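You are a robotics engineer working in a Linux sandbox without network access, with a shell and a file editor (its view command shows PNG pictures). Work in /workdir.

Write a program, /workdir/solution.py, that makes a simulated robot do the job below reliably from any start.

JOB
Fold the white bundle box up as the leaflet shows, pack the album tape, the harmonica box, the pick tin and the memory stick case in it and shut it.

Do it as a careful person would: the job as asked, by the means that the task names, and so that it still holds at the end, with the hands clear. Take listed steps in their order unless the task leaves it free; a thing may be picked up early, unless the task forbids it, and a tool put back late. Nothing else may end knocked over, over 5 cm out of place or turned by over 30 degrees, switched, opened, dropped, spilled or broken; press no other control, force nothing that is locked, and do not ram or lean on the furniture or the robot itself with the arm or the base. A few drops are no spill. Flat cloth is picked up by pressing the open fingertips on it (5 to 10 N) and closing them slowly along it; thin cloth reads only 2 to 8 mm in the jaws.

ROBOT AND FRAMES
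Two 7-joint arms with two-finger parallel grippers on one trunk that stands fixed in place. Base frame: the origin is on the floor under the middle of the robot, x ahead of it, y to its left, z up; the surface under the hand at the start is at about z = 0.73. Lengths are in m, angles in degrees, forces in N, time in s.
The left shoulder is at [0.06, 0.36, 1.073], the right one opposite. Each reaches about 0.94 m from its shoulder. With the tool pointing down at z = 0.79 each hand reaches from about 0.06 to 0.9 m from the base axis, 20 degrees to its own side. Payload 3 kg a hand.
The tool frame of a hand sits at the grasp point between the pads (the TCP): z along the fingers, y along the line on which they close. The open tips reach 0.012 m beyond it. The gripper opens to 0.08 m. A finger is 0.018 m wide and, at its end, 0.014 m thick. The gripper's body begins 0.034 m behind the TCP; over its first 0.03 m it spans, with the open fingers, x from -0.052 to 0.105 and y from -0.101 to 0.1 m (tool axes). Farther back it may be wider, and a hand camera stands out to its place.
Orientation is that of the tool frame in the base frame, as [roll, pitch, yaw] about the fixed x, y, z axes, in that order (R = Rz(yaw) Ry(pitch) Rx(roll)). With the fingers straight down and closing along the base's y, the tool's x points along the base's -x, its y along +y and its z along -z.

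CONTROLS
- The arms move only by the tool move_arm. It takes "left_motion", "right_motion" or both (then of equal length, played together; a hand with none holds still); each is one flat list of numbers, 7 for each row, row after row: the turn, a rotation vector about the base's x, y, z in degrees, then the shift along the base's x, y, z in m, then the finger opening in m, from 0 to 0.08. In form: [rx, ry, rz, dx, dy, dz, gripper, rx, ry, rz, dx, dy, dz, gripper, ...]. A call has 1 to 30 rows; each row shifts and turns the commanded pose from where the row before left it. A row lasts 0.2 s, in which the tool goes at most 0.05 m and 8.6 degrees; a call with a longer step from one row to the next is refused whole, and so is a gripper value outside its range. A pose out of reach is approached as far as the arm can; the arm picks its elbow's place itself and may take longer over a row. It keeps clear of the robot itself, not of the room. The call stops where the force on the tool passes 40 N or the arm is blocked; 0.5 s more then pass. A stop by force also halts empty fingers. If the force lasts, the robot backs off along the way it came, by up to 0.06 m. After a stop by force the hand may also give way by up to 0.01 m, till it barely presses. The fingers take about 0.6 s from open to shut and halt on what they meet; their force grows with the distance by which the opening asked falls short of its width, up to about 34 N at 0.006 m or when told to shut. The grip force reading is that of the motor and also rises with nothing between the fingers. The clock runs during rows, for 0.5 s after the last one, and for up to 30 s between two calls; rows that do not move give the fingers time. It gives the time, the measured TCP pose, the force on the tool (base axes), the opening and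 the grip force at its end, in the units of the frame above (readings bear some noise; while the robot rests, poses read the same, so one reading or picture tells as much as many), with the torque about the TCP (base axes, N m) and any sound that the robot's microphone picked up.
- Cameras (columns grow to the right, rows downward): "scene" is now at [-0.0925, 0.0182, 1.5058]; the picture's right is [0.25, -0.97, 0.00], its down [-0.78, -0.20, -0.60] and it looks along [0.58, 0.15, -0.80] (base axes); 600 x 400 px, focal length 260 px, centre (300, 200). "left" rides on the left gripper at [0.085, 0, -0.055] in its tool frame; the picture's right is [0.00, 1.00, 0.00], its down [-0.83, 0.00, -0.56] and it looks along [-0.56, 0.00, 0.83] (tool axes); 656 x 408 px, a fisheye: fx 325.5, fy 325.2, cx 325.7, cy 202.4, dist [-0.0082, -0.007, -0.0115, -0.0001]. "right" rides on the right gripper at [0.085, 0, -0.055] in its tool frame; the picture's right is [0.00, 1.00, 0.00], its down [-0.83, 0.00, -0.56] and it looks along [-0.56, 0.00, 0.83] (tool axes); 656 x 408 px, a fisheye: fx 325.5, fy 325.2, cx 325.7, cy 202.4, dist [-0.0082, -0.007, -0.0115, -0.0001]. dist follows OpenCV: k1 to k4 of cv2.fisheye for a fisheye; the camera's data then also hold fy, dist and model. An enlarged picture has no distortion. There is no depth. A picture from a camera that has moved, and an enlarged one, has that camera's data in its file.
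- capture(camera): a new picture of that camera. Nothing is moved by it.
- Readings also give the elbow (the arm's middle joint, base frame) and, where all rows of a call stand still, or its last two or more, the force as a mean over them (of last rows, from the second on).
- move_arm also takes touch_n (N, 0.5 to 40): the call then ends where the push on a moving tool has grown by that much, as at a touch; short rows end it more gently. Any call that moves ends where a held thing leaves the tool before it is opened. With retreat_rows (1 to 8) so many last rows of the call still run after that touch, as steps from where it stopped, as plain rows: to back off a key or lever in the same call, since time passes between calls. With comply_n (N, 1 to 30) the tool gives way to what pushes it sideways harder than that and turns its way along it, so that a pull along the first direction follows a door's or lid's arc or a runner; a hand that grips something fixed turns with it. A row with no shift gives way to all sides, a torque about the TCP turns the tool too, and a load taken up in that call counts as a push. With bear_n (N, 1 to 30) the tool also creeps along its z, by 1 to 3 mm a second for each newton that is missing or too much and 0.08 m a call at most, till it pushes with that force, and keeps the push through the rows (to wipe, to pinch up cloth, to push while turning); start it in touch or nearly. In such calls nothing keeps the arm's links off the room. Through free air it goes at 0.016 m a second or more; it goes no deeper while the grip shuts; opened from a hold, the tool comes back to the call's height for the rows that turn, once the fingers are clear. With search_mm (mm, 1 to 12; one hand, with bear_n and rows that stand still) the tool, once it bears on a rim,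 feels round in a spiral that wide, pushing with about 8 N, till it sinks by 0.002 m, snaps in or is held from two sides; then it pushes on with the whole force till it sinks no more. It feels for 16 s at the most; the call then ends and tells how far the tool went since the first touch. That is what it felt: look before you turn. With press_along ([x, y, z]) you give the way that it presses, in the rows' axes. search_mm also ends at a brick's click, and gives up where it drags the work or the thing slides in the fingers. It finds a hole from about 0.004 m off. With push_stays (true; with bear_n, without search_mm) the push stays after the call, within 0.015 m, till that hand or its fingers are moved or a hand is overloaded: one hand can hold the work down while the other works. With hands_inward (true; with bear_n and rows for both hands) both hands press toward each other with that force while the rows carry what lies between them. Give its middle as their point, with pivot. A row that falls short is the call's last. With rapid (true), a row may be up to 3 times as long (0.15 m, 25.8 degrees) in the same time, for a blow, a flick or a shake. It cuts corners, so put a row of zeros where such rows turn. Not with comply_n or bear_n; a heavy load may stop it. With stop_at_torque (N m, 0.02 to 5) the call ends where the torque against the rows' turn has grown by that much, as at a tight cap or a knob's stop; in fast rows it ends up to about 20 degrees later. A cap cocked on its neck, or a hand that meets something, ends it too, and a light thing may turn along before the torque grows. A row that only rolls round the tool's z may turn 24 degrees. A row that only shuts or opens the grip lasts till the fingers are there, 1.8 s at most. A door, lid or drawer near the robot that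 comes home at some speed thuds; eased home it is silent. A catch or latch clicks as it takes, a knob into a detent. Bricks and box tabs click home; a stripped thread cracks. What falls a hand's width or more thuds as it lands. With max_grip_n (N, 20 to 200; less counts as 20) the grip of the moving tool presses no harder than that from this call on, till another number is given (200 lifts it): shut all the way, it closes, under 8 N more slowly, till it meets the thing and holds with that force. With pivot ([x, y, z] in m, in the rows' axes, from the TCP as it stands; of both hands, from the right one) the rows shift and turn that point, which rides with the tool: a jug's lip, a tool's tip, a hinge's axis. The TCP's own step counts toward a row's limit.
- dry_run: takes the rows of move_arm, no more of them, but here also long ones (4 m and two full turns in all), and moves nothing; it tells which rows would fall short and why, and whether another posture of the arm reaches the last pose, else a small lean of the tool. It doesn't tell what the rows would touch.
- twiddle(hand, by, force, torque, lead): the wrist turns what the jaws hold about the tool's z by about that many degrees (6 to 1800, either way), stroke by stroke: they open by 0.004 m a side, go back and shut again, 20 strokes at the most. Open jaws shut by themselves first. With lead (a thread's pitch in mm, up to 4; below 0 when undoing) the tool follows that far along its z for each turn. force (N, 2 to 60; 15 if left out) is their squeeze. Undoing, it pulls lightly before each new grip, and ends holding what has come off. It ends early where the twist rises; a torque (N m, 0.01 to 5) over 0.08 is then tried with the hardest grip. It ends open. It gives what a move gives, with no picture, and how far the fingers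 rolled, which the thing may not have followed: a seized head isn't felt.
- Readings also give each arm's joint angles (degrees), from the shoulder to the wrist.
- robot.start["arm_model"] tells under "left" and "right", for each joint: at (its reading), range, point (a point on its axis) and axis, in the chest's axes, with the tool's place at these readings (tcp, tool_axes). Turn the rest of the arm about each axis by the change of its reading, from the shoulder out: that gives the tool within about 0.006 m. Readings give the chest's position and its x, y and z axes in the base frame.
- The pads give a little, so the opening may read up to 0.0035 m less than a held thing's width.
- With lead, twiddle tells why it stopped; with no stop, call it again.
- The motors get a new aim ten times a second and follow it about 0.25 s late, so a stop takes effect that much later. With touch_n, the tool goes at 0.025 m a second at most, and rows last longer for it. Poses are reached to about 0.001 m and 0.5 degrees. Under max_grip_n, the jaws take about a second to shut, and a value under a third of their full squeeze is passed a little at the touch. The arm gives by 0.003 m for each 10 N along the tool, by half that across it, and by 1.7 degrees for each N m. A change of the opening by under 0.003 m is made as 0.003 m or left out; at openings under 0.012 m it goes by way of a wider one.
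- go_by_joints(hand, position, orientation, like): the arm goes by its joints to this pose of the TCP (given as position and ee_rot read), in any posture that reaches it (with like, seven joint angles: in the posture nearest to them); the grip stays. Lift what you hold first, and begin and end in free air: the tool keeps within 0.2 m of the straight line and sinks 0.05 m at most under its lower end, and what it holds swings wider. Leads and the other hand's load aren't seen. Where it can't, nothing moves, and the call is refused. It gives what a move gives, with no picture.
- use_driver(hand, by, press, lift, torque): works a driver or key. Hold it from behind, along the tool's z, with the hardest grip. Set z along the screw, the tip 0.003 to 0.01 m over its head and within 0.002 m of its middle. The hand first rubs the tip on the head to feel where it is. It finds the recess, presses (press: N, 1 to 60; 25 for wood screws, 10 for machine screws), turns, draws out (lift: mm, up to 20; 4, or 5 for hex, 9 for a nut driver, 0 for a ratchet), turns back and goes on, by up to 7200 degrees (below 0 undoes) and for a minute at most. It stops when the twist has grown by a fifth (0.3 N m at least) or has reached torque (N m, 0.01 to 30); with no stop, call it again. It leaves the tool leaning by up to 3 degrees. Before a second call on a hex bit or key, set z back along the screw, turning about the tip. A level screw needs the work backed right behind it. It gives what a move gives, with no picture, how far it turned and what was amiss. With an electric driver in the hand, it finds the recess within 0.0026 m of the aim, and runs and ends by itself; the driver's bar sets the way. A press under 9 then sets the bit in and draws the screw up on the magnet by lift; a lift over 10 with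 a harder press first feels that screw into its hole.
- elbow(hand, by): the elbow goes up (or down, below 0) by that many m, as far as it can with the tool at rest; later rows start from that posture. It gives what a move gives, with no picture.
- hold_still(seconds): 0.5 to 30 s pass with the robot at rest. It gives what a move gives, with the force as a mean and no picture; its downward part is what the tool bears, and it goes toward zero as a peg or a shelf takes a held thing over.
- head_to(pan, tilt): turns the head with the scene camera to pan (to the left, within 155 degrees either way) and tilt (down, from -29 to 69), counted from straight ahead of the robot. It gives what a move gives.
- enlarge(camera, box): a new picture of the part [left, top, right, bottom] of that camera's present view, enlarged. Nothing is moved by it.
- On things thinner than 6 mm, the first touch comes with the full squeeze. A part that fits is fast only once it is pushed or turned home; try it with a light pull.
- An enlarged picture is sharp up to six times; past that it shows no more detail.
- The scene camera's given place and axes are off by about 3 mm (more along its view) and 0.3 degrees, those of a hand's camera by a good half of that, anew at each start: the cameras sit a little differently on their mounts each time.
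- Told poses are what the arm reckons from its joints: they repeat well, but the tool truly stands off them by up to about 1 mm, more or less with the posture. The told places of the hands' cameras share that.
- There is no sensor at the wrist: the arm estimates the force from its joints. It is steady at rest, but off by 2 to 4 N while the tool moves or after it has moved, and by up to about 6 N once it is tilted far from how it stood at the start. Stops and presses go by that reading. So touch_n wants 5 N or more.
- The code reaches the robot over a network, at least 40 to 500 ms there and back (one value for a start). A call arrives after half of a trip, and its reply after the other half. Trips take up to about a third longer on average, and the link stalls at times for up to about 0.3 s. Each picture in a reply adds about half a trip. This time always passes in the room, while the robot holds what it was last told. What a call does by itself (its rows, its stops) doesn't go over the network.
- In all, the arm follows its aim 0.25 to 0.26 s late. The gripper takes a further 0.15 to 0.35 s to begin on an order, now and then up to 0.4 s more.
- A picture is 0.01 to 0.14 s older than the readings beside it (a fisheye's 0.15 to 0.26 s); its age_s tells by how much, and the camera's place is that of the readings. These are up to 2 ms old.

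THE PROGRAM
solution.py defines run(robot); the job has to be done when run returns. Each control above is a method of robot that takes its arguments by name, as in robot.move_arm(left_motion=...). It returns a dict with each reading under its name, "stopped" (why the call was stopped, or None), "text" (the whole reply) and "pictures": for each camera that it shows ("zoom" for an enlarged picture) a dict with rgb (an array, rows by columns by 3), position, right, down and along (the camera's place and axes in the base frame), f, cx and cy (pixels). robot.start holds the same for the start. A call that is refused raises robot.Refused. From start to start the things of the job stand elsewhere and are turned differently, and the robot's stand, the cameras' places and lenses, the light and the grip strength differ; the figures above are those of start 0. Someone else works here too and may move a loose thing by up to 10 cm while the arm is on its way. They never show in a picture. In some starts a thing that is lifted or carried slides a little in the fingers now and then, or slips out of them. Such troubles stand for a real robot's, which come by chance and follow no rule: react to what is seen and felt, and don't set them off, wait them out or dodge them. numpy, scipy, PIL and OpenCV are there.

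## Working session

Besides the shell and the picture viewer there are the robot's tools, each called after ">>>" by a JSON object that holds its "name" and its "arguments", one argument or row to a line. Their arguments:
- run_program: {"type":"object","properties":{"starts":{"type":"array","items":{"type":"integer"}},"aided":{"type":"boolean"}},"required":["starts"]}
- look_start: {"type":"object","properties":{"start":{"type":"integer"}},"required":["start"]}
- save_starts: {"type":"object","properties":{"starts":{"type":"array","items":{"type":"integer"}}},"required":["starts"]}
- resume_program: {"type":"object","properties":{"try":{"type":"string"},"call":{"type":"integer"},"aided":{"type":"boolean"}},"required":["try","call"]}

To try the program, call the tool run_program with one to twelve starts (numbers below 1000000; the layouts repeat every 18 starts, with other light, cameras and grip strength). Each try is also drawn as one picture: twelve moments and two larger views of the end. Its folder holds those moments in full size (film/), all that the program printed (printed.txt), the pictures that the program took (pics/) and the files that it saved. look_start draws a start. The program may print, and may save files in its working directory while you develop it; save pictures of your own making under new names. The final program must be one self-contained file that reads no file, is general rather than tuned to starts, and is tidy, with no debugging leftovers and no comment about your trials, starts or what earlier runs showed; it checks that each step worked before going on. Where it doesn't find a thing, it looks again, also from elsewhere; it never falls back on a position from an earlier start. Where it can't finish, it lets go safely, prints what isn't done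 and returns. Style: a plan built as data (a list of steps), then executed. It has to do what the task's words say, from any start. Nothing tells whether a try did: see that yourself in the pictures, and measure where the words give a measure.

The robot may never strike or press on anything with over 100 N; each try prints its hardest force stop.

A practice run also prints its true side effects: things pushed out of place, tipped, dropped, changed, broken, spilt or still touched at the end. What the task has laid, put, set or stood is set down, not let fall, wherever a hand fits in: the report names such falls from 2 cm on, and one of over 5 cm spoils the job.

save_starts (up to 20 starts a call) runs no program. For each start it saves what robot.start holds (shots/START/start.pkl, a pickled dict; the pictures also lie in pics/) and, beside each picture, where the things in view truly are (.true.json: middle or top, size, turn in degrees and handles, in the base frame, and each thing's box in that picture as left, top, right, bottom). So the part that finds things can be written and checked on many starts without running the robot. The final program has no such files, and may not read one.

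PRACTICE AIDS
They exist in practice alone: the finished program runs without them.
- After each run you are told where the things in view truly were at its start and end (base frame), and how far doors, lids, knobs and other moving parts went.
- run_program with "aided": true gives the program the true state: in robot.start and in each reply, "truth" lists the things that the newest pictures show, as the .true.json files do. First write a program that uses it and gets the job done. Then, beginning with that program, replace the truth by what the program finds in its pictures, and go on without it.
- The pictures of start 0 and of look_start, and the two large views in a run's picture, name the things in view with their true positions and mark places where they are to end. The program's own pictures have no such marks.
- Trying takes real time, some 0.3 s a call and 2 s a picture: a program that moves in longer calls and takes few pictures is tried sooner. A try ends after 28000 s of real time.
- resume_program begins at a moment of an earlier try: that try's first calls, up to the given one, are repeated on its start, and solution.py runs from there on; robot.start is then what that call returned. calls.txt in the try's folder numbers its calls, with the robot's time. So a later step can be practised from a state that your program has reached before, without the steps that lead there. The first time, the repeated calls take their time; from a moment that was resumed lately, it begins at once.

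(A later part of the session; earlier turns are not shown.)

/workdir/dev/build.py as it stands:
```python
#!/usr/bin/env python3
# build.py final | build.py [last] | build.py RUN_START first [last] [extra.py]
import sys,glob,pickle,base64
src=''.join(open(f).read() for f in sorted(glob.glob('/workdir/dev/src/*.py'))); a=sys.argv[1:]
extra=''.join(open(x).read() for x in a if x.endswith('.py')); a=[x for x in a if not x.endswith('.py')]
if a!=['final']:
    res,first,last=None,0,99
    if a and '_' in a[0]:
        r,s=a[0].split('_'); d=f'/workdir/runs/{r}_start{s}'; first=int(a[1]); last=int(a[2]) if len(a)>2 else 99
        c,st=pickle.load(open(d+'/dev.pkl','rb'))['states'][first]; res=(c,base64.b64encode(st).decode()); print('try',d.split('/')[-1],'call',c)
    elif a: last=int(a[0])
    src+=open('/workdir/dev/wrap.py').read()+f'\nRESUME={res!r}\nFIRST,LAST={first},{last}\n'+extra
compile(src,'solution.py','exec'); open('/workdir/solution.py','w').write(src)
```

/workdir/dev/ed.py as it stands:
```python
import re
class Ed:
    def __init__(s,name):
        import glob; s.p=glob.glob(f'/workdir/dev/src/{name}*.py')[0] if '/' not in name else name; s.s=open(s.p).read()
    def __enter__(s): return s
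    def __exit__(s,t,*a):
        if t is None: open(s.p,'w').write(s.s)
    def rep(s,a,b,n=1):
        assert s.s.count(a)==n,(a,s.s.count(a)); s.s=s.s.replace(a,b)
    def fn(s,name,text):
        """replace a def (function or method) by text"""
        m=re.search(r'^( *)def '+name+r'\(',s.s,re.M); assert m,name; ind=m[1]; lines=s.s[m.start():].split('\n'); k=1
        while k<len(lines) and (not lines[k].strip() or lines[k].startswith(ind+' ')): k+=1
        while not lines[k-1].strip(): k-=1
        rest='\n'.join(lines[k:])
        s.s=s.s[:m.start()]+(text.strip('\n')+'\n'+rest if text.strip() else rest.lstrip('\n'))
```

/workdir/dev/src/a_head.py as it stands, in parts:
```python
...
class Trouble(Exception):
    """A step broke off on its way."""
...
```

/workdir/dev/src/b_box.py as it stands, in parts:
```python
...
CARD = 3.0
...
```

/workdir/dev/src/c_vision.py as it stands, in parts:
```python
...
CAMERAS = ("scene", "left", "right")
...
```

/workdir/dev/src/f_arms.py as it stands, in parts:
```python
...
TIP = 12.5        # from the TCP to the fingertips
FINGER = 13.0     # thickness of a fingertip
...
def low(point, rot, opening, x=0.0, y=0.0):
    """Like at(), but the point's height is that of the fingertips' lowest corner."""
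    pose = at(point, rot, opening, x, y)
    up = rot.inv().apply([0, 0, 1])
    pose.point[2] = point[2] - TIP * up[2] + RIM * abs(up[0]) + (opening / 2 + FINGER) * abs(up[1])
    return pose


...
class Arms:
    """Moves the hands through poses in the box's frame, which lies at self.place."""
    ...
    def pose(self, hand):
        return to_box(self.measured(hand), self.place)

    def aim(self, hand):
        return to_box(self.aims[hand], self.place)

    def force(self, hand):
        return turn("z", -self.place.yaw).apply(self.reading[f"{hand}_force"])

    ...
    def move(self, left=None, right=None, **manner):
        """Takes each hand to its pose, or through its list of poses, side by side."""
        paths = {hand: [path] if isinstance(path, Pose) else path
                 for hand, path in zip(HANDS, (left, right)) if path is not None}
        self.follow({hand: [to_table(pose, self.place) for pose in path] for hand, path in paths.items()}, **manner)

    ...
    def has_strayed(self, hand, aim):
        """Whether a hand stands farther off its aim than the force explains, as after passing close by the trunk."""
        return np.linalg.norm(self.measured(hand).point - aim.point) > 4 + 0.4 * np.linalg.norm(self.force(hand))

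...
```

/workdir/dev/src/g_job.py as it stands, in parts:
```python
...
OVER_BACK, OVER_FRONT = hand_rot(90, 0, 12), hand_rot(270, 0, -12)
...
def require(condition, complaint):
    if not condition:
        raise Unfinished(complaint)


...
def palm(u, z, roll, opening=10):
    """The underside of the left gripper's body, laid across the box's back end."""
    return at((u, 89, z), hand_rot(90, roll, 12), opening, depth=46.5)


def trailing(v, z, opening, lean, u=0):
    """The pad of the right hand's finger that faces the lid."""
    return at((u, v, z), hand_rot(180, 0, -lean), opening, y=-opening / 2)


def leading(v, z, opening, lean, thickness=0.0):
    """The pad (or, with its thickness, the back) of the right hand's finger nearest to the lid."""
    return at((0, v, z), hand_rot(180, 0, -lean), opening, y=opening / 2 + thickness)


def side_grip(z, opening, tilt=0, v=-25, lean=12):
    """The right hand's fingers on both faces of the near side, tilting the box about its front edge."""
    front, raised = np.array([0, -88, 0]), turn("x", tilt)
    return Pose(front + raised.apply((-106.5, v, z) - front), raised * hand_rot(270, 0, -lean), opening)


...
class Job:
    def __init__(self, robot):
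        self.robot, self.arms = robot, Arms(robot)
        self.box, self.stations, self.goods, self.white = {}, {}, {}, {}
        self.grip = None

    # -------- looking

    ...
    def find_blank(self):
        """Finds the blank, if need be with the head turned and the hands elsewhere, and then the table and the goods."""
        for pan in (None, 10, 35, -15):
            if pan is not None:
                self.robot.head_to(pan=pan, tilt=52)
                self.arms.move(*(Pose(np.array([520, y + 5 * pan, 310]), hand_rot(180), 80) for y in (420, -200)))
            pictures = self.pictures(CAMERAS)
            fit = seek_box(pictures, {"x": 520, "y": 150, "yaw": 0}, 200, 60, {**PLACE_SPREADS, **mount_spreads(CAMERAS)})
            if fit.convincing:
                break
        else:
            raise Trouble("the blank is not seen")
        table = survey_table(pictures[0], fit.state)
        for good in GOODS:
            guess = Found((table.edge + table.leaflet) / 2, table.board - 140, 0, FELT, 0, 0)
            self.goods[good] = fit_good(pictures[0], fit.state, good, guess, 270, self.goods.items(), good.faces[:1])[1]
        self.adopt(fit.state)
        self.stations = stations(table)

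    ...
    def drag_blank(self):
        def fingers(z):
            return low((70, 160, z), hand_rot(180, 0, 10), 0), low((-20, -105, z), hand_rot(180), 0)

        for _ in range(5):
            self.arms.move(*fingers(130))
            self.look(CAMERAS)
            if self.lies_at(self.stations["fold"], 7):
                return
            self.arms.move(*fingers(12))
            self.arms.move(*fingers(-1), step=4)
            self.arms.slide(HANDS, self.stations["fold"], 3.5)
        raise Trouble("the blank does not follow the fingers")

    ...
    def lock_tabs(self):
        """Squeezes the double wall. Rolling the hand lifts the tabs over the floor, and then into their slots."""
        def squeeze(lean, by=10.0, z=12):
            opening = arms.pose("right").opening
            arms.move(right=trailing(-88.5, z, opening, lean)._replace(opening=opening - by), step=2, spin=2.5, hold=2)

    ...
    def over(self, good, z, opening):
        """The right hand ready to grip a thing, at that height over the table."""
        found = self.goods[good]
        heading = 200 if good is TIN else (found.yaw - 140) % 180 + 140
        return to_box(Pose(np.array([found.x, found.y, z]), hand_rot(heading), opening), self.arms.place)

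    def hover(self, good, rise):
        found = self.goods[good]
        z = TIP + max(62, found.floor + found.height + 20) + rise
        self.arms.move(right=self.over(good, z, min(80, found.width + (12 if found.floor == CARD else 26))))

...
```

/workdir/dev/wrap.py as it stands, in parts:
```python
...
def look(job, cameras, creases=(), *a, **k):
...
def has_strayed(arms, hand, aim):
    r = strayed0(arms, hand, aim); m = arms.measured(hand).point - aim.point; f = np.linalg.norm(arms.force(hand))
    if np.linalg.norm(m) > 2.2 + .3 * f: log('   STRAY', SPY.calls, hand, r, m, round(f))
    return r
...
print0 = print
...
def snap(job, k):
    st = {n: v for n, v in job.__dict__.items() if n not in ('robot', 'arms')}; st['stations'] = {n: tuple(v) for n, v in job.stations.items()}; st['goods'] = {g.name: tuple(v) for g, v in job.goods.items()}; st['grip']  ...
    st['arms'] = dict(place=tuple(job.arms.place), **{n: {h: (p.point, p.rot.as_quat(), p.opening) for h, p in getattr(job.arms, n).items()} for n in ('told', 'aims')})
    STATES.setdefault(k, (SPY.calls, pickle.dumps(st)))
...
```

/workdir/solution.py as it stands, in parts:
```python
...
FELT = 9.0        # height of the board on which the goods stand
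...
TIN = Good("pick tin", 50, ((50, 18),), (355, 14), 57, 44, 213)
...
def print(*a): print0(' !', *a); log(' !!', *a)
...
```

```bash
cd /workdir/dev; export OMP_NUM_THREADS=1; sed -n '/^def fit_creases/,/^def seek_box/p' src/c_vision.py | head -30; python3 - <<'E'
from ed import Ed
with Ed('f_') as e:
    e.rep("aim.point) > 4 + 0.4 * np.linalg.norm(self.force(hand))","aim.point) > 5 + np.linalg.norm(self.force(hand))")
with Ed('g_') as e:
    e.rep('''            self.arms.move(*fingers(130))
            self.look(CAMERAS)''','''            self.arms.move(*fingers(130))
            self.look(CAMERAS, afresh=True)''')
    e.rep("self.grip = None\n\n    # -------- looking","self.grip, self.hemmed_in = None, set()\n\n    # -------- looking")
    e.rep("table.board - 140, 0, FELT, 0, 0)","table.board - 140, 20, FELT, 0, 0)")
    e.rep('''        heading = 200 if good is TIN else (found.yaw - 140) % 180 + 140
''','''        heading = (found.yaw - 140) % 180 + 140
''')
    e.rep('''        self.arms.move(right=self.over(good, z, min(80, found.width + (12 if found.floor == CARD else 26))))''',
'''        spare = 9 if found.floor == CARD or good in self.hemmed_in else 22
        self.arms.move(right=self.over(good, z, min(80, found.width + spare)))''')
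    e.fn('pick','''    def descend(self, good):
        """Brings the fingers down beside a thing, and gives the TCP's height over its underside.

        If they meet something next to it, a shallow bite will do; else the next try is narrower, or turned.
        """
        arms, found = self.arms, self.goods[good]
        grip = TIP + (found.height - 20 if found.height > 40 else found.height / 2 - 1)
        try:
            arms.move(right=self.over(good, found.floor + grip, arms.aim("right").opening), step=5, touch_n=9)
        except Trouble:
            grip = arms.pose("right").point[2] + 1.5 - found.floor
            if grip > TIP + found.height - 4:
                self.hemmed_in.add(good)
                self.goods[good] = found._replace(yaw=found.yaw + 60 * (good is TIN))
                raise
            arms.move(right=self.over(good, found.floor + grip, arms.aim("right").opening))
        return grip

    def pick(self, good):
        """Grips a thing from above and lifts it."""
        arms, found, grip = self.arms, self.goods[good], self.descend(good)
        arms.move(right=self.over(good, found.floor + grip, found.width - 8), hold=3)
        if abs(arms.pose("right").opening - found.width) > 4:
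            raise Trouble(f"the {good.name} is not between the fingers")
        self.grip = (good, grip)
        arms.move(right=self.over(good, 71 + grip, found.width - 8), step=20, carrying=True)
''')
s=open('wrap.py').read()
s=s.replace("st['grip'] = None","st['grip'] = None; st.pop('hemmed_in', 0)").replace("> 2.2 + .3 * f:","> 3 + .7 * f:"); open('wrap.py','w').write(s)
E
python3 build.py 116_26 31
```

```text
def fit_creases(pictures, guess, creases, afresh=False):
    """Fits the box's place and these creases. Other angles are tried where the guessed ones lead nowhere."""
    spreads = {**PLACE_SPREADS, **dict.fromkeys(creases, 15)}
    fit = fit_box(pictures, guess, spreads)
    for name in [*creases] * (2 if afresh else 1):
        for angle in range(0, 101, 20) if afresh or fit.doubt[name] > 3 or fit.conflicting > 12 else ():
            other = fit_box(pictures, {**fit.state, name: angle}, spreads)
            if other.merit > fit.merit + 10 and other.doubt[name] < 2:
                fit = other
    return fit


GRID = 4.0
GRID_X, GRID_Y = np.arange(100, 1000, GRID), np.arange(-600, 1000, GRID)


def top_view(picture, state):
    """The picture laid on the table's plane, with x down the rows and y along them."""
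    x, y = np.meshgrid(GRID_X, GRID_Y, indexing="ij")
    return picture.colours(picture.pixels(np.dstack([x, y, 0 * x]), state))


def search_box(picture, guess, span, yaws):
    """Searches round the guess for the place where card lies inside the outline and table outside."""
    view, (index, offset, out) = top_view(picture, guess), visible_marks(picture, guess)[0]
    eye, middle = picture.mount(guess)[0], np.array([guess["x"], guess["y"]])
    points = mark_places(edge_marks(placed_panels(guess)), index, offset)[::2]
    shifts = np.stack(np.meshgrid(*[np.arange(-span, span + 1, 8)] * 2), -1).reshape(-1, 1, 2)
    masks, best, place = ((-7, is_card(view)), (7, is_table(view))), 0, guess
    for yaw in yaws if len(points) else ():
try 116_start26 call 251
```

>>> {"name": "resume_program", "arguments": {
  "try": "116_start26",
  "call": 251,
  "aided": true
}}

```text
start 26: the program ran to its end; ended at 622 s after 78 calls; force stops 0; side effects: none; picture: runs/117_start26/film.png
truly, at the start (base frame, m): white bundle box middle [0.561, 0.267, 0.731], turned -2.0 degrees; album tape middle [0.572, -0.175, 0.773], turned -173.0 degrees; white bundle box inside top [0.562, 0.269, 0.733], turned -2.0 degrees; harmonica box middle [0.561, -0.085, 0.751], turned -173.0 degrees; pick tin middle [0.599, 0.005, 0.748], turned -173.0 degrees; memory stick case middle [0.505, -0.007, 0.747], turned -173.0 degrees; white bundle box front wall middle [0.558, 0.155, 0.731], turned to -0.0 degrees (shut 90.0, open 0.0); white bundle box wall top middle [0.557, 0.126, 0.731], turned to -0.0 degrees (shut 90.0, open 0.0); white bundle box left front ear middle [0.426, 0.158, 0.731], turned to -0.0 degrees (shut 90.0, open 0.0); white bundle box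 left side middle [0.429, 0.271, 0.731], turned to 0.0 degrees (shut 90.0, open 0.0); white bundle box inner wall middle [0.556, 0.097, 0.731], turned to -0.0 degrees (shut 90.0, open 0.0); white bundle box back wall middle [0.565, 0.379, 0.731], turned to -0.0 degrees (shut 90.0, open 0.0); white bundle box right front ear middle [0.69, 0.15, 0.731], turned to -0.0 degrees (shut 90.0, open 0.0); white bundle box right side middle [0.694, 0.263, 0.731], turned to 0.0 degrees (shut 90.0, open 0.0); bundle goods board middle [0.56, -0.08, 0.742], turned -173.0 degrees; white bundle box left back ear middle [0.433, 0.383, 0.731], turned to 0.0 degrees (shut 90.0, open 0.0)
truly, at the end (base frame, m): white bundle box wall top middle [0.527, 0.098, 0.783], turned to 80.1 degrees (shut 90.0, open 0.0); white bundle box back wall middle [0.512, 0.269, 0.757], turned to 87.9 degrees (shut 90.0, open 0.0); white bundle box lid middle [0.519, 0.188, 0.78], turned to 93.8 degrees (shut 90.0, open 0.0); white bundle box front wall middle [0.527, 0.095, 0.757], turned to 89.5 degrees (shut 90.0, open 0.0); white bundle box inner wall middle [0.527, 0.102, 0.759], turned to 99.0 degrees (shut 90.0, open 0.0); white bundle box lid flap middle [0.526, 0.107, 0.756], turned to 86.0 degrees (shut 90.0, open 0.0); white bundle box left back ear middle [0.435, 0.258, 0.757], turned to 89.5 degrees (shut 90.0, open 0.0); bundle goods board middle [0.56, -0.08, 0.742], turned -173.0 degrees; white bundle box left front ear middle [0.45, 0.092, 0.757], turned to 89.6 degrees (shut 90.0, open 0.0); white bundle box left lid wing middle [0.418, 0.177, 0.76], turned to 89.2 degrees (shut 90.0, open 0.0); white bundle box right side middle [0.626, 0.191, 0.757], turned to 89.5 degrees (shut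 90.0, open 0.0); white bundle box left side middle [0.414, 0.173, 0.757], turned to 90.0 degrees (shut 90.0, open 0.0); box leaflet middle [0.879, 0.3, 0.863], turned -89.0 degrees
truly, parts that move: white bundle box front wall turns from 90 (shut) to 0 (open) degrees: -0 at the start, -0.1 to 91.1 on the way, 89.5 at the end; white bundle box wall top turns from 90 (shut) to 0 (open) degrees: -0 at the start, -0 to 96.6 on the way, 80.1 at the end; white bundle box left front ear turns from 90 (shut) to 0 (open) degrees: -0 at the start, -14.2 to 172 on the way, 89.6 at the end; white bundle box left side turns from 90 (shut) to 0 (open) degrees: 0 at the start, 0 to 142.8 on the way, 90 at the end; white bundle box inner wall turns from 90 (shut) to 0 (open) degrees: -0 at the start, -0 to 109.7 on the way, 99 at the end; white bundle box back wall turns from 90 (shut) to 0 (open) degrees: -0 at the start, -0.1 to 90.5 on the way, 87.9 at the end; white bundle box right front ear turns from 90 (shut) to 0 (open) degrees: -0 at the start, -4.1 to 172 on the way, 89.6 at the end; white bundle box right side turns from 90 (shut) to 0 (open) degrees: 0 at the start, 0 to 137.4 on the way, 89.5 at the end
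 ! The box is folded, packed and shut.
END ns=90 fs=90 nfe=90 ffe=90 nbe=90 fbe=90 front=90 top=80 inner=99 back=88 lid=94 nw=89 fw=100 flap=86
```

```bash
cd /workdir/runs; head -22 117_start26/log.txt | sed 's/l p\[.*r p/r p/' | cut -c1-130; echo; for d in 115_start* 116_start*; do echo -n "$d: "; grep -c "^   [0-9]* move" <(sed -n '/== 17/,/== 18/p' $d/log.txt) | tr '\n' ' '; done
```

```text
== 31 pack the harmonica box (call 251)
   252 move t493.1 r p[  22.  -277.9  144.5] f[0.  0.4 0.5] g56.4/0 
   FIT 253 harmo right score 1.89 w34 fl9 jump 0 err [0.1 1.  0. ] yaw 0 tilt 0 0.7s
   MOVED 254 harmonica box [ 35. -38.   0.] 2.0
   254 move t495.7 r p[  21.9 -278.    74.1] f[ 0.2 -0.2  0.5] g56.4/0 
   FIT 255 harmo right score 1.61 w34 fl9 jump 52 err [-1.   0.2  0. ] yaw 0 tilt 0 0.7s
   256 move t498.1 r p[  55.  -317.6   74.3] f[0.2 0.5 1.2] g56.4/0 
   FIT 257 harmo right score 2.12 w34 fl9 jump 0 err [-1.   0.2  0. ] yaw 0 tilt 0 0.5s
   258 move t502.0 r p[  55.3 -317.5   37.2] f[-0.5 -1.3  0.8] g56.4/0 stopped in row 9 (right hand): the force on the tool change
   259 move t502.9 r p[  55.3 -317.6   38.3] f[-0.   0.8  0. ] g56.4/0 
   260 move t505.0 r p[  55.3 -317.6   38.2] f[ 0.1  1.2 -0.2] g33.3/42 
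   261 move t506.5 r p[  54.2 -317.9  100.1] f[-0.5 -0.6 -1.3] g33.3/42 
   MOVED 262 harmonica box [-75. 366.   0.] -4.0
   262 move t510.2 r p[  9.3  52.6 100.7] f[-0.2 -0.3 -0.6] g33.3/43 
   LOOK n207-0 d0.4 0s 264 err 0.2 2.3 yaw 4.8/5 (top 86/80)
   HELD slid 0 true [ 1.6  0.2 12. ] 0
   MOVED 266 harmonica box [-41.  -3.  -1.] 0.0
   266 move t512.9 r p[-32.8  52.6  99.3] f[0.2 1.3 0.4] g33.3/43 
   267 move t516.4 r p[-33.1  52.5  32.5] f[ 0.1 -1.2 -1.1] g33.3/42 
   268 move t517.9 r p[-33.1  52.6  32.6] f[ 0.  -1.2 -0.3] g41.3/0 
   269 move t520.2 r p[-33.6  52.9 138.2] f[-0.1  1.1 -0.4] g41.3/0 
   FIT 270 harmo right score 1.70 w34 fl3 jump 1 err [-0.4  0.3  0. ] yaw 1 tilt 0 0.6s

115_start21: 10 115_start24: 10 115_start27: 11 115_start29: 11 115_start31: 10 115_start32: 20 115_start37: 14 115_start40: 10 115_start43: 10 116_start26: 10 116_start28: 12 116_start33: 10 116_start34: 29 116_start35: 11 116_start36: 12 116_start38: 10 116_start41: 10 116_start48: 30 
```

View /workdir/runs/116_start36/film.png

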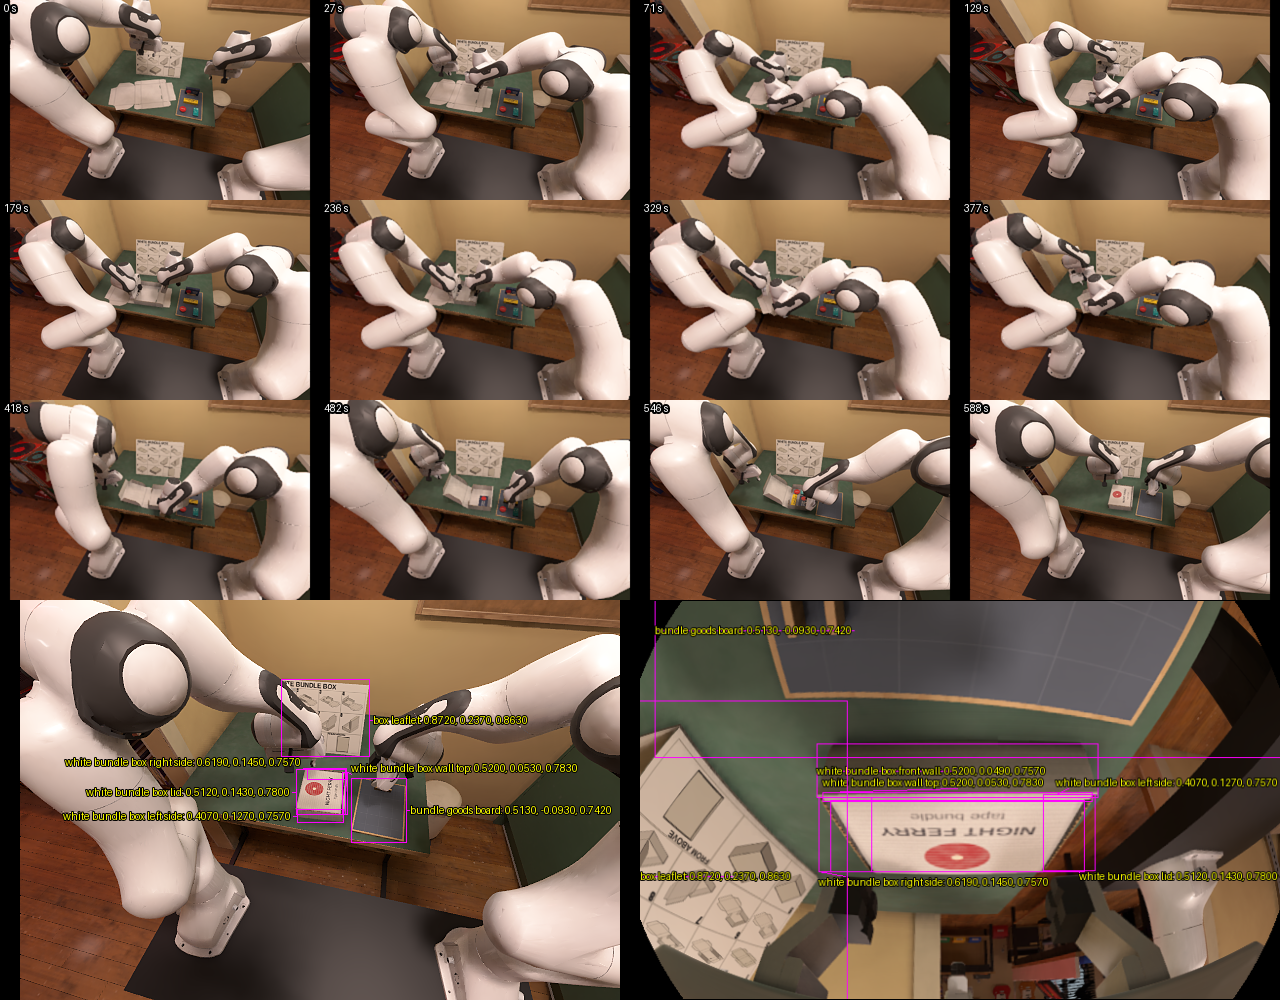

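```bash
cd /workdir/runs; for d in 10[0-9]_start* 110_start*; do grep -h "^END" $d/printed.txt 2>/dev/null | grep -o "top=[0-9]* inner=[0-9]*" | tr '\n' ';'; done; echo; for s in 116_start33 116_start36 116_start35; do echo $s; sed -n '/== 17/,/== 18/p' $s/log.txt | sed 's/l p\[.*r p/r p/' | cut -c1-150 | head -12; done; grep -o "heard.*" 116_start33/log.txt | sort | uniq -c
```

```text
top=85 inner=94;top=85 inner=94;top=85 inner=94;top=85 inner=94;top=85 inner=94;top=85 inner=94;top=85 inner=94;top=85 inner=94;top=85 inner=94;top=88 inner=91;top=86 inner=93;top=88 inner=91;top=88 inner=91;top=89 inner=90;top=89 inner=90;top=0 inner=0;top=89 inner=90;top=88 inner=91;top=88 inner=91;
116_start33
== 17 lock its tabs (call 136)
   137 move t257.4 r p[ -0.6 -77.9  22.6] f[ -2.5 -10.7   5.7] g22.9/22 
   138 move t259.3 r p[ -0.5 -81.8  23.8] f[-0.9 -4.9  2.5] g16.2/16 
   STRAY 138 right False [-0.5 -3.6 -1.7] 6
   139 move t261.8 r p[ -0.8 -84.9  24.2] f[ 1.1 -0.3  3. ] g12.8/21 
   140 move t263.7 r p[ -0.8 -86.1  24.4] f[1.8 6.  0.5] g14.8/27 
   141 move t265.6 r p[ -1.2 -85.6  23.8] f[-0.7 -1.   0.8] g12.2/20 heard: click, click
   STRAY 141 right False [-1.2 -1.7 -2. ] 1
   142 move t267.6 r p[ -0.8 -83.1  21.3] f[-0.1 -0.5  1.6] g13.9/0 
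   143 move t269.1 r p[ -0.7 -82.6  21.2] f[-1.2 -3.3  6.3] g14.2/1 
   144 move t271.8 r p[ -0.9 -84.2 100.6] f[ 1.   0.4 -1.9] g29.9/0 
   145 move t274.3 r p[ -0.7 -84.8  99.9] f[ 0.6  1.1 -0.3] g29.9/0 
116_start36
== 17 lock its tabs (call 136)
   137 move t241.3 r p[  0.4 -77.3  24.8] f[ -3.4 -10.1   8.6] g24.4/24 
   STRAY 137 left False [1.7 1.7 6.6] 15
   138 move t243.6 r p[  0.7 -80.7  25.6] f[-1.6 -8.1  6. ] g19.2/15 
   STRAY 138 left False [1.8 1.8 6.6] 16
   139 move t245.2 r p[  0.5 -83.7  25.9] f[ 0.3 -3.7  5.6] g16.0/20 
   STRAY 139 left False [1.7 1.8 6.7] 16
   140 move t246.9 r p[ -0.1 -85.6  25.5] f[2.  2.  3.6] g17.2/23 
   141 move t249.2 r p[ -0.  -85.1  25.2] f[-2.3 -4.6  4.3] g14.4/27 
   142 move t250.8 r p[ -0.1 -84.6  25. ] f[-3.2 -5.7  7.5] g12.4/27 
   STRAY 142 left False [1.7 1.  6.6] 15
   143 move t252.7 r p[ -0.  -85.2  24.3] f[-4.  -7.5  7.5] g9.2/23 
116_start35
== 17 lock its tabs (call 137)
   138 move t255.8 r p[  1.9 -77.8  27. ] f[ -1.9 -13.2   8.7] g21.6/24 
   139 move t257.7 r p[  2.3 -82.3  28.2] f[ 1.1 -8.3  4.9] g14.9/15 
   140 move t259.4 r p[  1.7 -84.5  28.5] f[ 1.7 -3.5  5.1] g11.6/38 
   141 move t261.3 r p[  0.9 -86.2  27.9] f[3.8 3.8 1.5] g14.0/45 
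   142 move t263.6 r p[  0.9 -85.7  27.3] f[ 0.3 -5.4  1.6] g11.9/38 
   143 move t265.4 r p[  1.  -85.4  26.7] f[-0.4 -6.8  4.2] g9.7/29 heard: click, click
   144 move t267.4 r p[  0.4 -84.7  22.5] f[-0.6 -3.  -1.2] g11.1/2 
   145 move t270.1 r p[  1.2 -83.3  20.8] f[ -8.1 -11.6  22.7] g12.2/6 
   STRAY 145 right False [ 1.2 -0.3 12.3] 27
   146 move t272.6 r p[  0.2 -83.3 101.8] f[-0.1 -1.9 -1.2] g30.2/0 
   147 move t274.3 r p[  0.6 -83.1 102.3] f[-0.1 -2.3 -1.2] g30.2/0 
      1 heard: click, click
```

```bash
cd /workdir/dev; export OMP_NUM_THREADS=1; python3 - <<'E'
from ed import Ed
with Ed('g_') as e:
    e.rep('''            squeeze(lean)
            if lean == 0 or arms.clicks > before:
                squeeze(0, -1.5, 10)
                squeeze(0, -1, -4 if arms.pose("right").opening < 13 else 8)
                if arms.clicks > before:
                    break
        require(arms.clicks > before, "the tabs do not click home")
''','''            squeeze(lean)
            if lean == 0 and arms.clicks == before:
                squeeze(0, -1.5, 10)
                squeeze(0, -1, -4 if arms.pose("right").opening < 13 else 8)
            if arms.clicks > before:
                break
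        require(arms.clicks > before, "the tabs do not click home")
        for by, z in ((10, 12), (-1.5, 10), (-1, -4)):
            squeeze(0, by, z)
        arms.wait(4)
''')
E
cat > /tmp/x.py <<'E'
wait0=Arms.wait
def wait(a,s):
    wait0(a,s); SPY.capture(camera='scene'); SPY.capture(camera='right'); print0('pressed',a.force('right'),a.pose('right').opening,[(n,SPY.T[n]['now']) for n in ('top','inner','front')])
Arms.wait=wait
E
python3 build.py 116_33 17 17 /tmp/x.py
```

```text
try 116_start33 call 136
```

>>> {"name": "resume_program", "arguments": {
  "try": "116_start33",
  "call": 136,
  "aided": true
}}

```text
start 33: the program ran to its end; ended at 292 s after 20 calls; force stops 0; side effects: none; picture: runs/118_start33/film.png
truly, at the start (base frame, m): white bundle box middle [0.521, 0.223, 0.731], turned 8.0 degrees; album tape middle [0.452, -0.217, 0.773], turned -180.0 degrees; white bundle box inside top [0.521, 0.225, 0.733], turned 8.0 degrees; harmonica box middle [0.452, -0.127, 0.751], turned -180.0 degrees; pick tin middle [0.502, -0.042, 0.748], turned -180.0 degrees; memory stick case middle [0.407, -0.042, 0.747], turned -180.0 degrees; box leaflet middle [0.803, 0.289, 0.863], turned -94.0 degrees; white bundle box right side middle [0.652, 0.24, 0.731], turned to 0.0 degrees (shut 90.0, open 0.0); white bundle box right back ear middle [0.637, 0.351, 0.731], turned to 0.0 degrees (shut 90.0, open 0.0); white bundle box back wall middle [0.507, 0.334, 0.731], turned to -0.0 degrees (shut 90.0, open 0.0); bundle goods board middle [0.452, -0.122, 0.742], turned -180.0 degrees; white bundle box right front ear middle [0.667, 0.129, 0.731], turned to -0.0 degrees (shut 90.0, open 0.0); white bundle box front wall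 middle [0.536, 0.112, 0.731], turned to -0.0 degrees (shut 90.0, open 0.0); white bundle box right lid wing middle [0.613, 0.46, 0.731], turned to 0.0 degrees (shut 90.0, open 0.0); white bundle box lid middle [0.493, 0.44, 0.731], turned to 0.0 degrees (shut 90.0, open 0.0); white bundle box wall top middle [0.54, 0.083, 0.731], turned to -0.0 degrees (shut 90.0, open 0.0)
truly, at the end (base frame, m): white bundle box middle [0.46, 0.263, 0.731], turned 2.0 degrees; album tape middle [0.452, -0.217, 0.773], turned -180.0 degrees; white bundle box inside top [0.46, 0.265, 0.733], turned 2.0 degrees; harmonica box middle [0.452, -0.127, 0.751], turned -180.0 degrees; pick tin middle [0.502, -0.042, 0.748], turned -180.0 degrees; memory stick case middle [0.407, -0.042, 0.747], turned -180.0 degrees; white bundle box left side middle [0.353, 0.261, 0.757], turned to 90.5 degrees (shut 90.0, open 0.0); white bundle box left front ear middle [0.385, 0.178, 0.757], turned to 89.6 degrees (shut 90.0, open 0.0); white bundle box wall top middle [0.462, 0.18, 0.783], turned to 88.9 degrees (shut 90.0, open 0.0); white bundle box left back ear middle [0.379, 0.347, 0.757], turned to 85.0 degrees (shut 90.0, open 0.0); white bundle box inner wall middle [0.462, 0.184, 0.758], turned to 90.3 degrees (shut 90.0, open 0.0); white bundle box right back ear middle [0.535, 0.35, 0.757], turned to 87.1 degrees (shut 90.0, open 0.0); white bundle box front wall middle [0.462, 0.177, 0.757], turned to 89.4 degrees (shut 90.0, open 0.0); white bundle box back wall middle [0.457, 0.376, 0.732], turned to 0.1 degrees (shut 90.0, open 0.0); white bundle box lid middle [0.454, 0.483, 0.732], turned to -0.1 degrees (shut 90.0, open 0.0); white bundle box right lid wing middle [0.575, 0.489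, 0.732], turned to 0.2 degrees (shut 90.0, open 0.0)
truly, parts that move: white bundle box right side turns from 90 (shut) to 0 (open) degrees: 0 at the start, 0 to 137.6 on the way, 89.7 at the end; white bundle box right back ear turns from 90 (shut) to 0 (open) degrees: 0 at the start, -4.6 to 162.6 on the way, 87.1 at the end; white bundle box back wall turns from 90 (shut) to 0 (open) degrees: -0 at the start, -0 to 0.6 on the way, 0.1 at the end; white bundle box right front ear turns from 90 (shut) to 0 (open) degrees: -0 at the start, -4.5 to 169.6 on the way, 89.6 at the end; white bundle box front wall turns from 90 (shut) to 0 (open) degrees: -0 at the start, -0.1 to 91 on the way, 89.4 at the end; white bundle box right lid wing turns from 90 (shut) to 0 (open) degrees: 0 at the start, 0 to 0.2 on the way, 0.2 at the end; white bundle box lid turns from 90 (shut) to 0 (open) degrees: 0 at the start, -0.1 to 0 on the way, -0.1 at the end; white bundle box wall top turns from 90 (shut) to 0 (open) degrees: -0 at the start, -0 to 97.1 on the way, 88.9 at the end
pressed [-5.3 -8.3 28.6] 12.8 [('top', 88.6), ('inner', 90.6), ('front', 90.5)]
END ns=90 fs=90 nfe=90 ffe=90 nbe=85 fbe=87 front=89 top=89 inner=90 back=0 lid=-0 fw=0
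```

```bash
cd /workdir/dev; export OMP_NUM_THREADS=1; grep -ho "heard.*" ../runs/11[0-8]_start*/log.txt | cut -c1-60 | sort | uniq -c; python3 - <<'E'
from ed import Ed
with Ed('g_') as e:
    e.fn('lock_tabs','''    def lock_tabs(self):
        """Squeezes the double wall. Rolling the hand lifts the tabs over the floor; the palm seats them in their slots."""
        def squeeze(lean, by=10.0, z=12):
            opening = arms.pose("right").opening
            arms.move(right=trailing(-88.5, z, opening, lean)._replace(opening=opening - by), step=2, spin=2.5, hold=2)

        arms = self.arms
        for lean in (-3, 5, 12, 20, 12, 5, 0) * 7:
            squeeze(lean)
            if lean == 0 and not arms.clicks:
                squeeze(0, -1.5, 10)
                squeeze(0, -1, -4 if arms.pose("right").opening < 13 else 8)
            if arms.clicks:
                break
        require(arms.clicks, "the tabs do not click home")
        for by, z in ((10, 12), (-1.5, 10), (-1, -3)):
            squeeze(0, by, z)
        arms.wait(4)
        arms.move(right=[leading(-76, 12, 14, 0), leading(-68, 12, 30, 0), leading(-68, 90, 30, 0)], step=15)
        arms.move([palm(-1, 58, 0, 30), palm(0, 170, 0, 30)])
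        arms.move(low((60, 160, 150), OVER_BACK, 30), side_grip(130, 30))
        self.look(CAMERAS, {"front": 90, "top": 88, "inner": 92})
''')
    e.rep('''        arms = self.arms
        arms.move(right=leading(-180, 55, 0, 15, FINGER))''','''        arms = self.arms
        arms.clicks = 0
        arms.move(right=leading(-180, 55, 0, 15, FINGER))''')
E
cat src/a_head.py src/b_box.py src/d_table.py
```

```text
     26 heard: click, click
"""Folds the bundle box from its flat blank, packs four things in it and shuts it.

Lengths are in mm and angles in degrees; heights count from the table top. The box's frame has
its origin in the middle of the floor panel, u across the box (away from the robot) and v toward
the lid (to the robot's left). "Far" is the side at +u, "near" the side at -u.
"""
import re
import time
from collections import namedtuple
from contextlib import suppress

import cv2
import numpy as np
from scipy import ndimage
from scipy.spatial.transform import Rotation

TABLE_Z = 730.0


class Trouble(Exception):
    """A step broke off on its way."""


class Unfinished(Trouble):
    """A step ran to its end, but did not bring about what it should."""


def sin(angle):
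    return np.sin(np.radians(angle))


def cos(angle):
    return np.cos(np.radians(angle))


def turn(axis, angle):
    return Rotation.from_euler(axis, angle, degrees=True)


def unit(vectors):
    return vectors / (np.linalg.norm(vectors, axis=-1, keepdims=True) + 1e-9)


def dot(a, b):
    return (a * b).sum(-1)


# ---------------------------------------------------------------- the box

CARD = 3.0
FAR, NEAR = 1, -1
SIDE_NAME = {FAR: "far", NEAR: "near"}


class Panel:
    """A convex piece of the flat blank. Its outline starts with its hinge to the parent."""

    def __init__(self, parent, outline, creases=()):
        self.parent = parent
        corners = np.c_[np.array(outline, float), np.full(len(outline), CARD / 2)]
        edges = np.roll(corners, -1, 0) - corners
        outward = unit(np.cross(edges, [0, 0, 1]))
        outward *= np.sign(dot(outward, corners - corners.mean(0)))[:, None]
        self.hinge, self.axis = corners[0], np.cross([0, 0, 1], outward[0])
        self.normals = np.vstack([outward, [0, 0, 1], [0, 0, -1]])
        self.offsets = np.r_[dot(outward, corners), CARD, 0]
        marks = []
        for i, edge in enumerate(edges):
            count = int(np.linalg.norm(edge) // 8)
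            marks += [(corners[i] + edge * (k + 0.5) / count, unit(edge), outward[i],
                       i > 0 and i not in creases) for k in range(count)]
        self.marks, self.along, self.outward, self.cut = map(np.array, zip(*marks))


def band(v0, half0, v1, half1):
    return [(-half0, v0), (half0, v0), (half1, v1), (-half1, v1)]


def make_panels():
    panels = {
        "floor": Panel(None, band(-86.5, 106.5, 86.5, 106.5), (1, 2, 3)),
        "front": Panel("floor", band(-86.5, 106.5, -137.4, 106.5), (2,)),
        "top": Panel("front", band(-137.4, 104, -144.5, 104), (2,)),
        "inner": Panel("top", band(-144.5, 103.5, -193.2, 100.5)),
        "back": Panel("floor", band(86.5, 106.5, 137.5, 106.5), (2,)),
        "lid": Panel("back", band(137.5, 102, 300.5, 102), (1, 2, 3)),
        "flap": Panel("lid", band(300.5, 97, 343.5, 85)),
    }
    side = np.array([(106.5, -83.3), (106.5, 83.3), (157.5, 83.3), (157.5, -83.3)])
    ear = np.array([(109.5, 83.3), (155.5, 83.3), (155.5, 123), (145.5, 142.5), (109.5, 142.5)])
    wing = np.array([(102, 144), (102, 293), (144.5, 283), (144.5, 200), (137, 170), (120, 147)])
    for sign, name in SIDE_NAME.items():
        panels[f"{name} side"] = Panel("floor", side * (sign, 1), (1, 3))
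        panels[f"{name} back ear"] = Panel(f"{name} side", ear * (sign, 1))
        panels[f"{name} front ear"] = Panel(f"{name} side", ear * (sign, -1))
        panels[f"{name} wing"] = Panel("lid", wing * (sign, 1))
    return panels


PANELS = make_panels()


def placed_panels(state):
    """Turn and shift of each panel, for a state that holds x, y, yaw and the creases' angles."""
    placed = {None: (turn("z", state["yaw"]).as_matrix(), np.array([state["x"], state["y"], 0]))}
    for name, panel in PANELS.items():
        rot, shift = placed[panel.parent]
        fold = cv2.Rodrigues(panel.axis * np.radians(state.get(name, 0.0)))[0]
        placed[name] = (rot @ fold, shift + rot @ (panel.hinge - fold @ panel.hinge))
    return placed


def edge_marks(placed):
    """Points along all panels' edges, with the directions along, outward and up from the card."""
    parts = []
    for name, panel in PANELS.items():
        rot, shift = placed[name]
        parts.append((panel.marks @ rot.T + shift, panel.along @ rot.T, panel.outward @ rot.T,
                      np.tile(rot[:, 2], (len(panel.marks), 1)), panel.cut))
    return [np.concatenate(part) for part in zip(*parts)]


def first_hits(placed, eye, points):
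    """Where the rays from the eye first meet the box; 1 is at the points, inf is nowhere."""
    first = np.full(len(points), np.inf)
    for name, panel in PANELS.items():
        rot, shift = placed[name]
        normals = panel.normals @ rot.T
        rate = (points - eye) @ normals.T + 1e-9
        reach = (panel.offsets - normals @ (eye - shift)) / rate
        enter = np.where(rate < 0, reach, 0).max(1)
        leave = np.where(rate > 0, reach, np.inf).min(1)
        first = np.where(enter < leave, np.minimum(first, enter), first)
    return first



Table = namedtuple("Table", "edge left leaflet board")


def survey_table(picture, state):
    """Finds the free part of the table round the flat blank.

    Gives the x of the near edge, the y of the left end, the x of the leaflet's foot and the y
    at which the board of goods ends.
    """
    x, y = np.meshgrid(GRID_X, GRID_Y, indexing="ij")
    eye = picture.mount(state)[0]
    blank = np.isfinite(first_hits(placed_panels(state), eye, np.c_[x.ravel(), y.ravel(), 0 * x.ravel()]))
    blank = ndimage.binary_dilation(blank.reshape(x.shape), iterations=2)
    green = ndimage.binary_opening(is_table(top_view(picture, state)), iterations=2)
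    labels = ndimage.label(green | blank)[0]
    top = green & (labels == labels[blank][0])
    xs, ys = GRID_X[top.sum(1) > 25], GRID_Y[top.sum(0) > 15]
    if not len(xs) or not len(ys):
        raise Trouble("the table is not seen")
    taken = ndimage.binary_opening(~green & ~blank & (x > xs[0]) & (y > ys[0]), iterations=3)
    ahead = taken & (x > state["x"] + 100) & (abs(y - state["y"] - 50) < 150)
    leaflet = x[ahead].min(initial=GRID_X[-1])
    beside = taken & (x < leaflet - 20) & (y < state["y"] - 80)
    return Table(xs[0], ys[-1], leaflet, y[beside].max(initial=ys[0]))
```

```bash
cd /workdir/dev; export OMP_NUM_THREADS=1; python3 build.py final; python3 - <<'E'
import re,ast,collections
s=open('/workdir/solution.py').read(); t=ast.parse(s)
names=collections.Counter(re.findall(r'[A-Za-z_]\w*',s))
defs=[n.name for n in ast.walk(t) if isinstance(n,(ast.FunctionDef,ast.ClassDef))]+[x.id for n in t.body if isinstance(n,ast.Assign) for tg in n.targets for x in ast.walk(tg) if isinstance(x,ast.Name)]
print('once:',[d for d in defs if names[d]<2])
for f in ast.walk(t):
    if isinstance(f,ast.FunctionDef):
        st={n.id for n in ast.walk(f) if isinstance(n,ast.Name) and isinstance(n.ctx,ast.Store)}|{a.arg for a in f.args.args}; ld={n.id for n in ast.walk(f) if isinstance(n,ast.Name) and isinstance(n.ctx,ast.Load)}
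        if st-ld-{'_'}: print('unused in',f.name,st-ld)
for i,l in enumerate(s.split('\n'),1):
    if len(l)>120: print(i,len(l),l.strip()[:150])
print(len(s.split('\n')), re.findall(r'\.left\b',s), re.findall(r'truth|start \d|trial|run \d',s))
E
sed -n '/def raise_panel/,/def fold_ear/p' src/g_job.py | tail -14
```

```text
once: []
896 121 """Finds the blank, if need be with the head turned and the hands elsewhere, and then the table and the goods."""
902 122 fit = seek_box(pictures, {"x": 520, "y": 150, "yaw": 0}, 200, 60, {**PLACE_SPREADS, **mount_spreads(CAMERAS)})
1015 125 self.arms.swing("left", pad(FAR, pair.hinge + pair.width + 13, pair.bite_v, 85, 3.5, 76), self.elbow_out(pair.elbow))
1023 127 [self.beside_near_edge(pair, pair.sweep_v - 70, 45), flank(pair, NEAR, edge + 6, 45, self.roomy(0, 6))])
1112 123 """Squeezes the double wall. Rolling the hand lifts the tabs over the floor; the palm seats them in their slots."""
1176 122 arms.move([*(lifter(*lid_end(swing)) for swing in (80, 60, 45)), lifter(295, 150), lifter(295, 200, 15)], step=25)
1199 123 around = corners(good._replace(length=good.length + 30), found._replace(width=found.width + 30, floor=0, height=0))
1291 130 self.goods[good], self.grip = self.goods[good]._replace(x=x, y=y, yaw=self.arms.place.yaw + good.camera, floor=CARD), None
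1508 [] []

    # -------- ears and front wall

    def hold_floor(self):
        self.arms.move(flank(SIDES, FAR, 135, 110), low((-120, -120, 100), hand_rot(180), 60))
        self.keep_blank_square()
        self.arms.move(low((80, 140, 120), hand_rot(180), 60))
        self.arms.swing("left", low((40, 130, 120), OVER_BACK, 36), self.elbow_out(22))
        self.arms.swing("right", low((0, -80, 110), OVER_FRONT, 80), -5)
        self.look(CAMERAS)
        self.arms.move(right=[low((0, -50, z), OVER_FRONT, 80) for z in (90, 10)])
        self.arms.move(right=low((0, -50, -5), OVER_FRONT, 80), step=4)

    def fold_ear(self, side, end):
```

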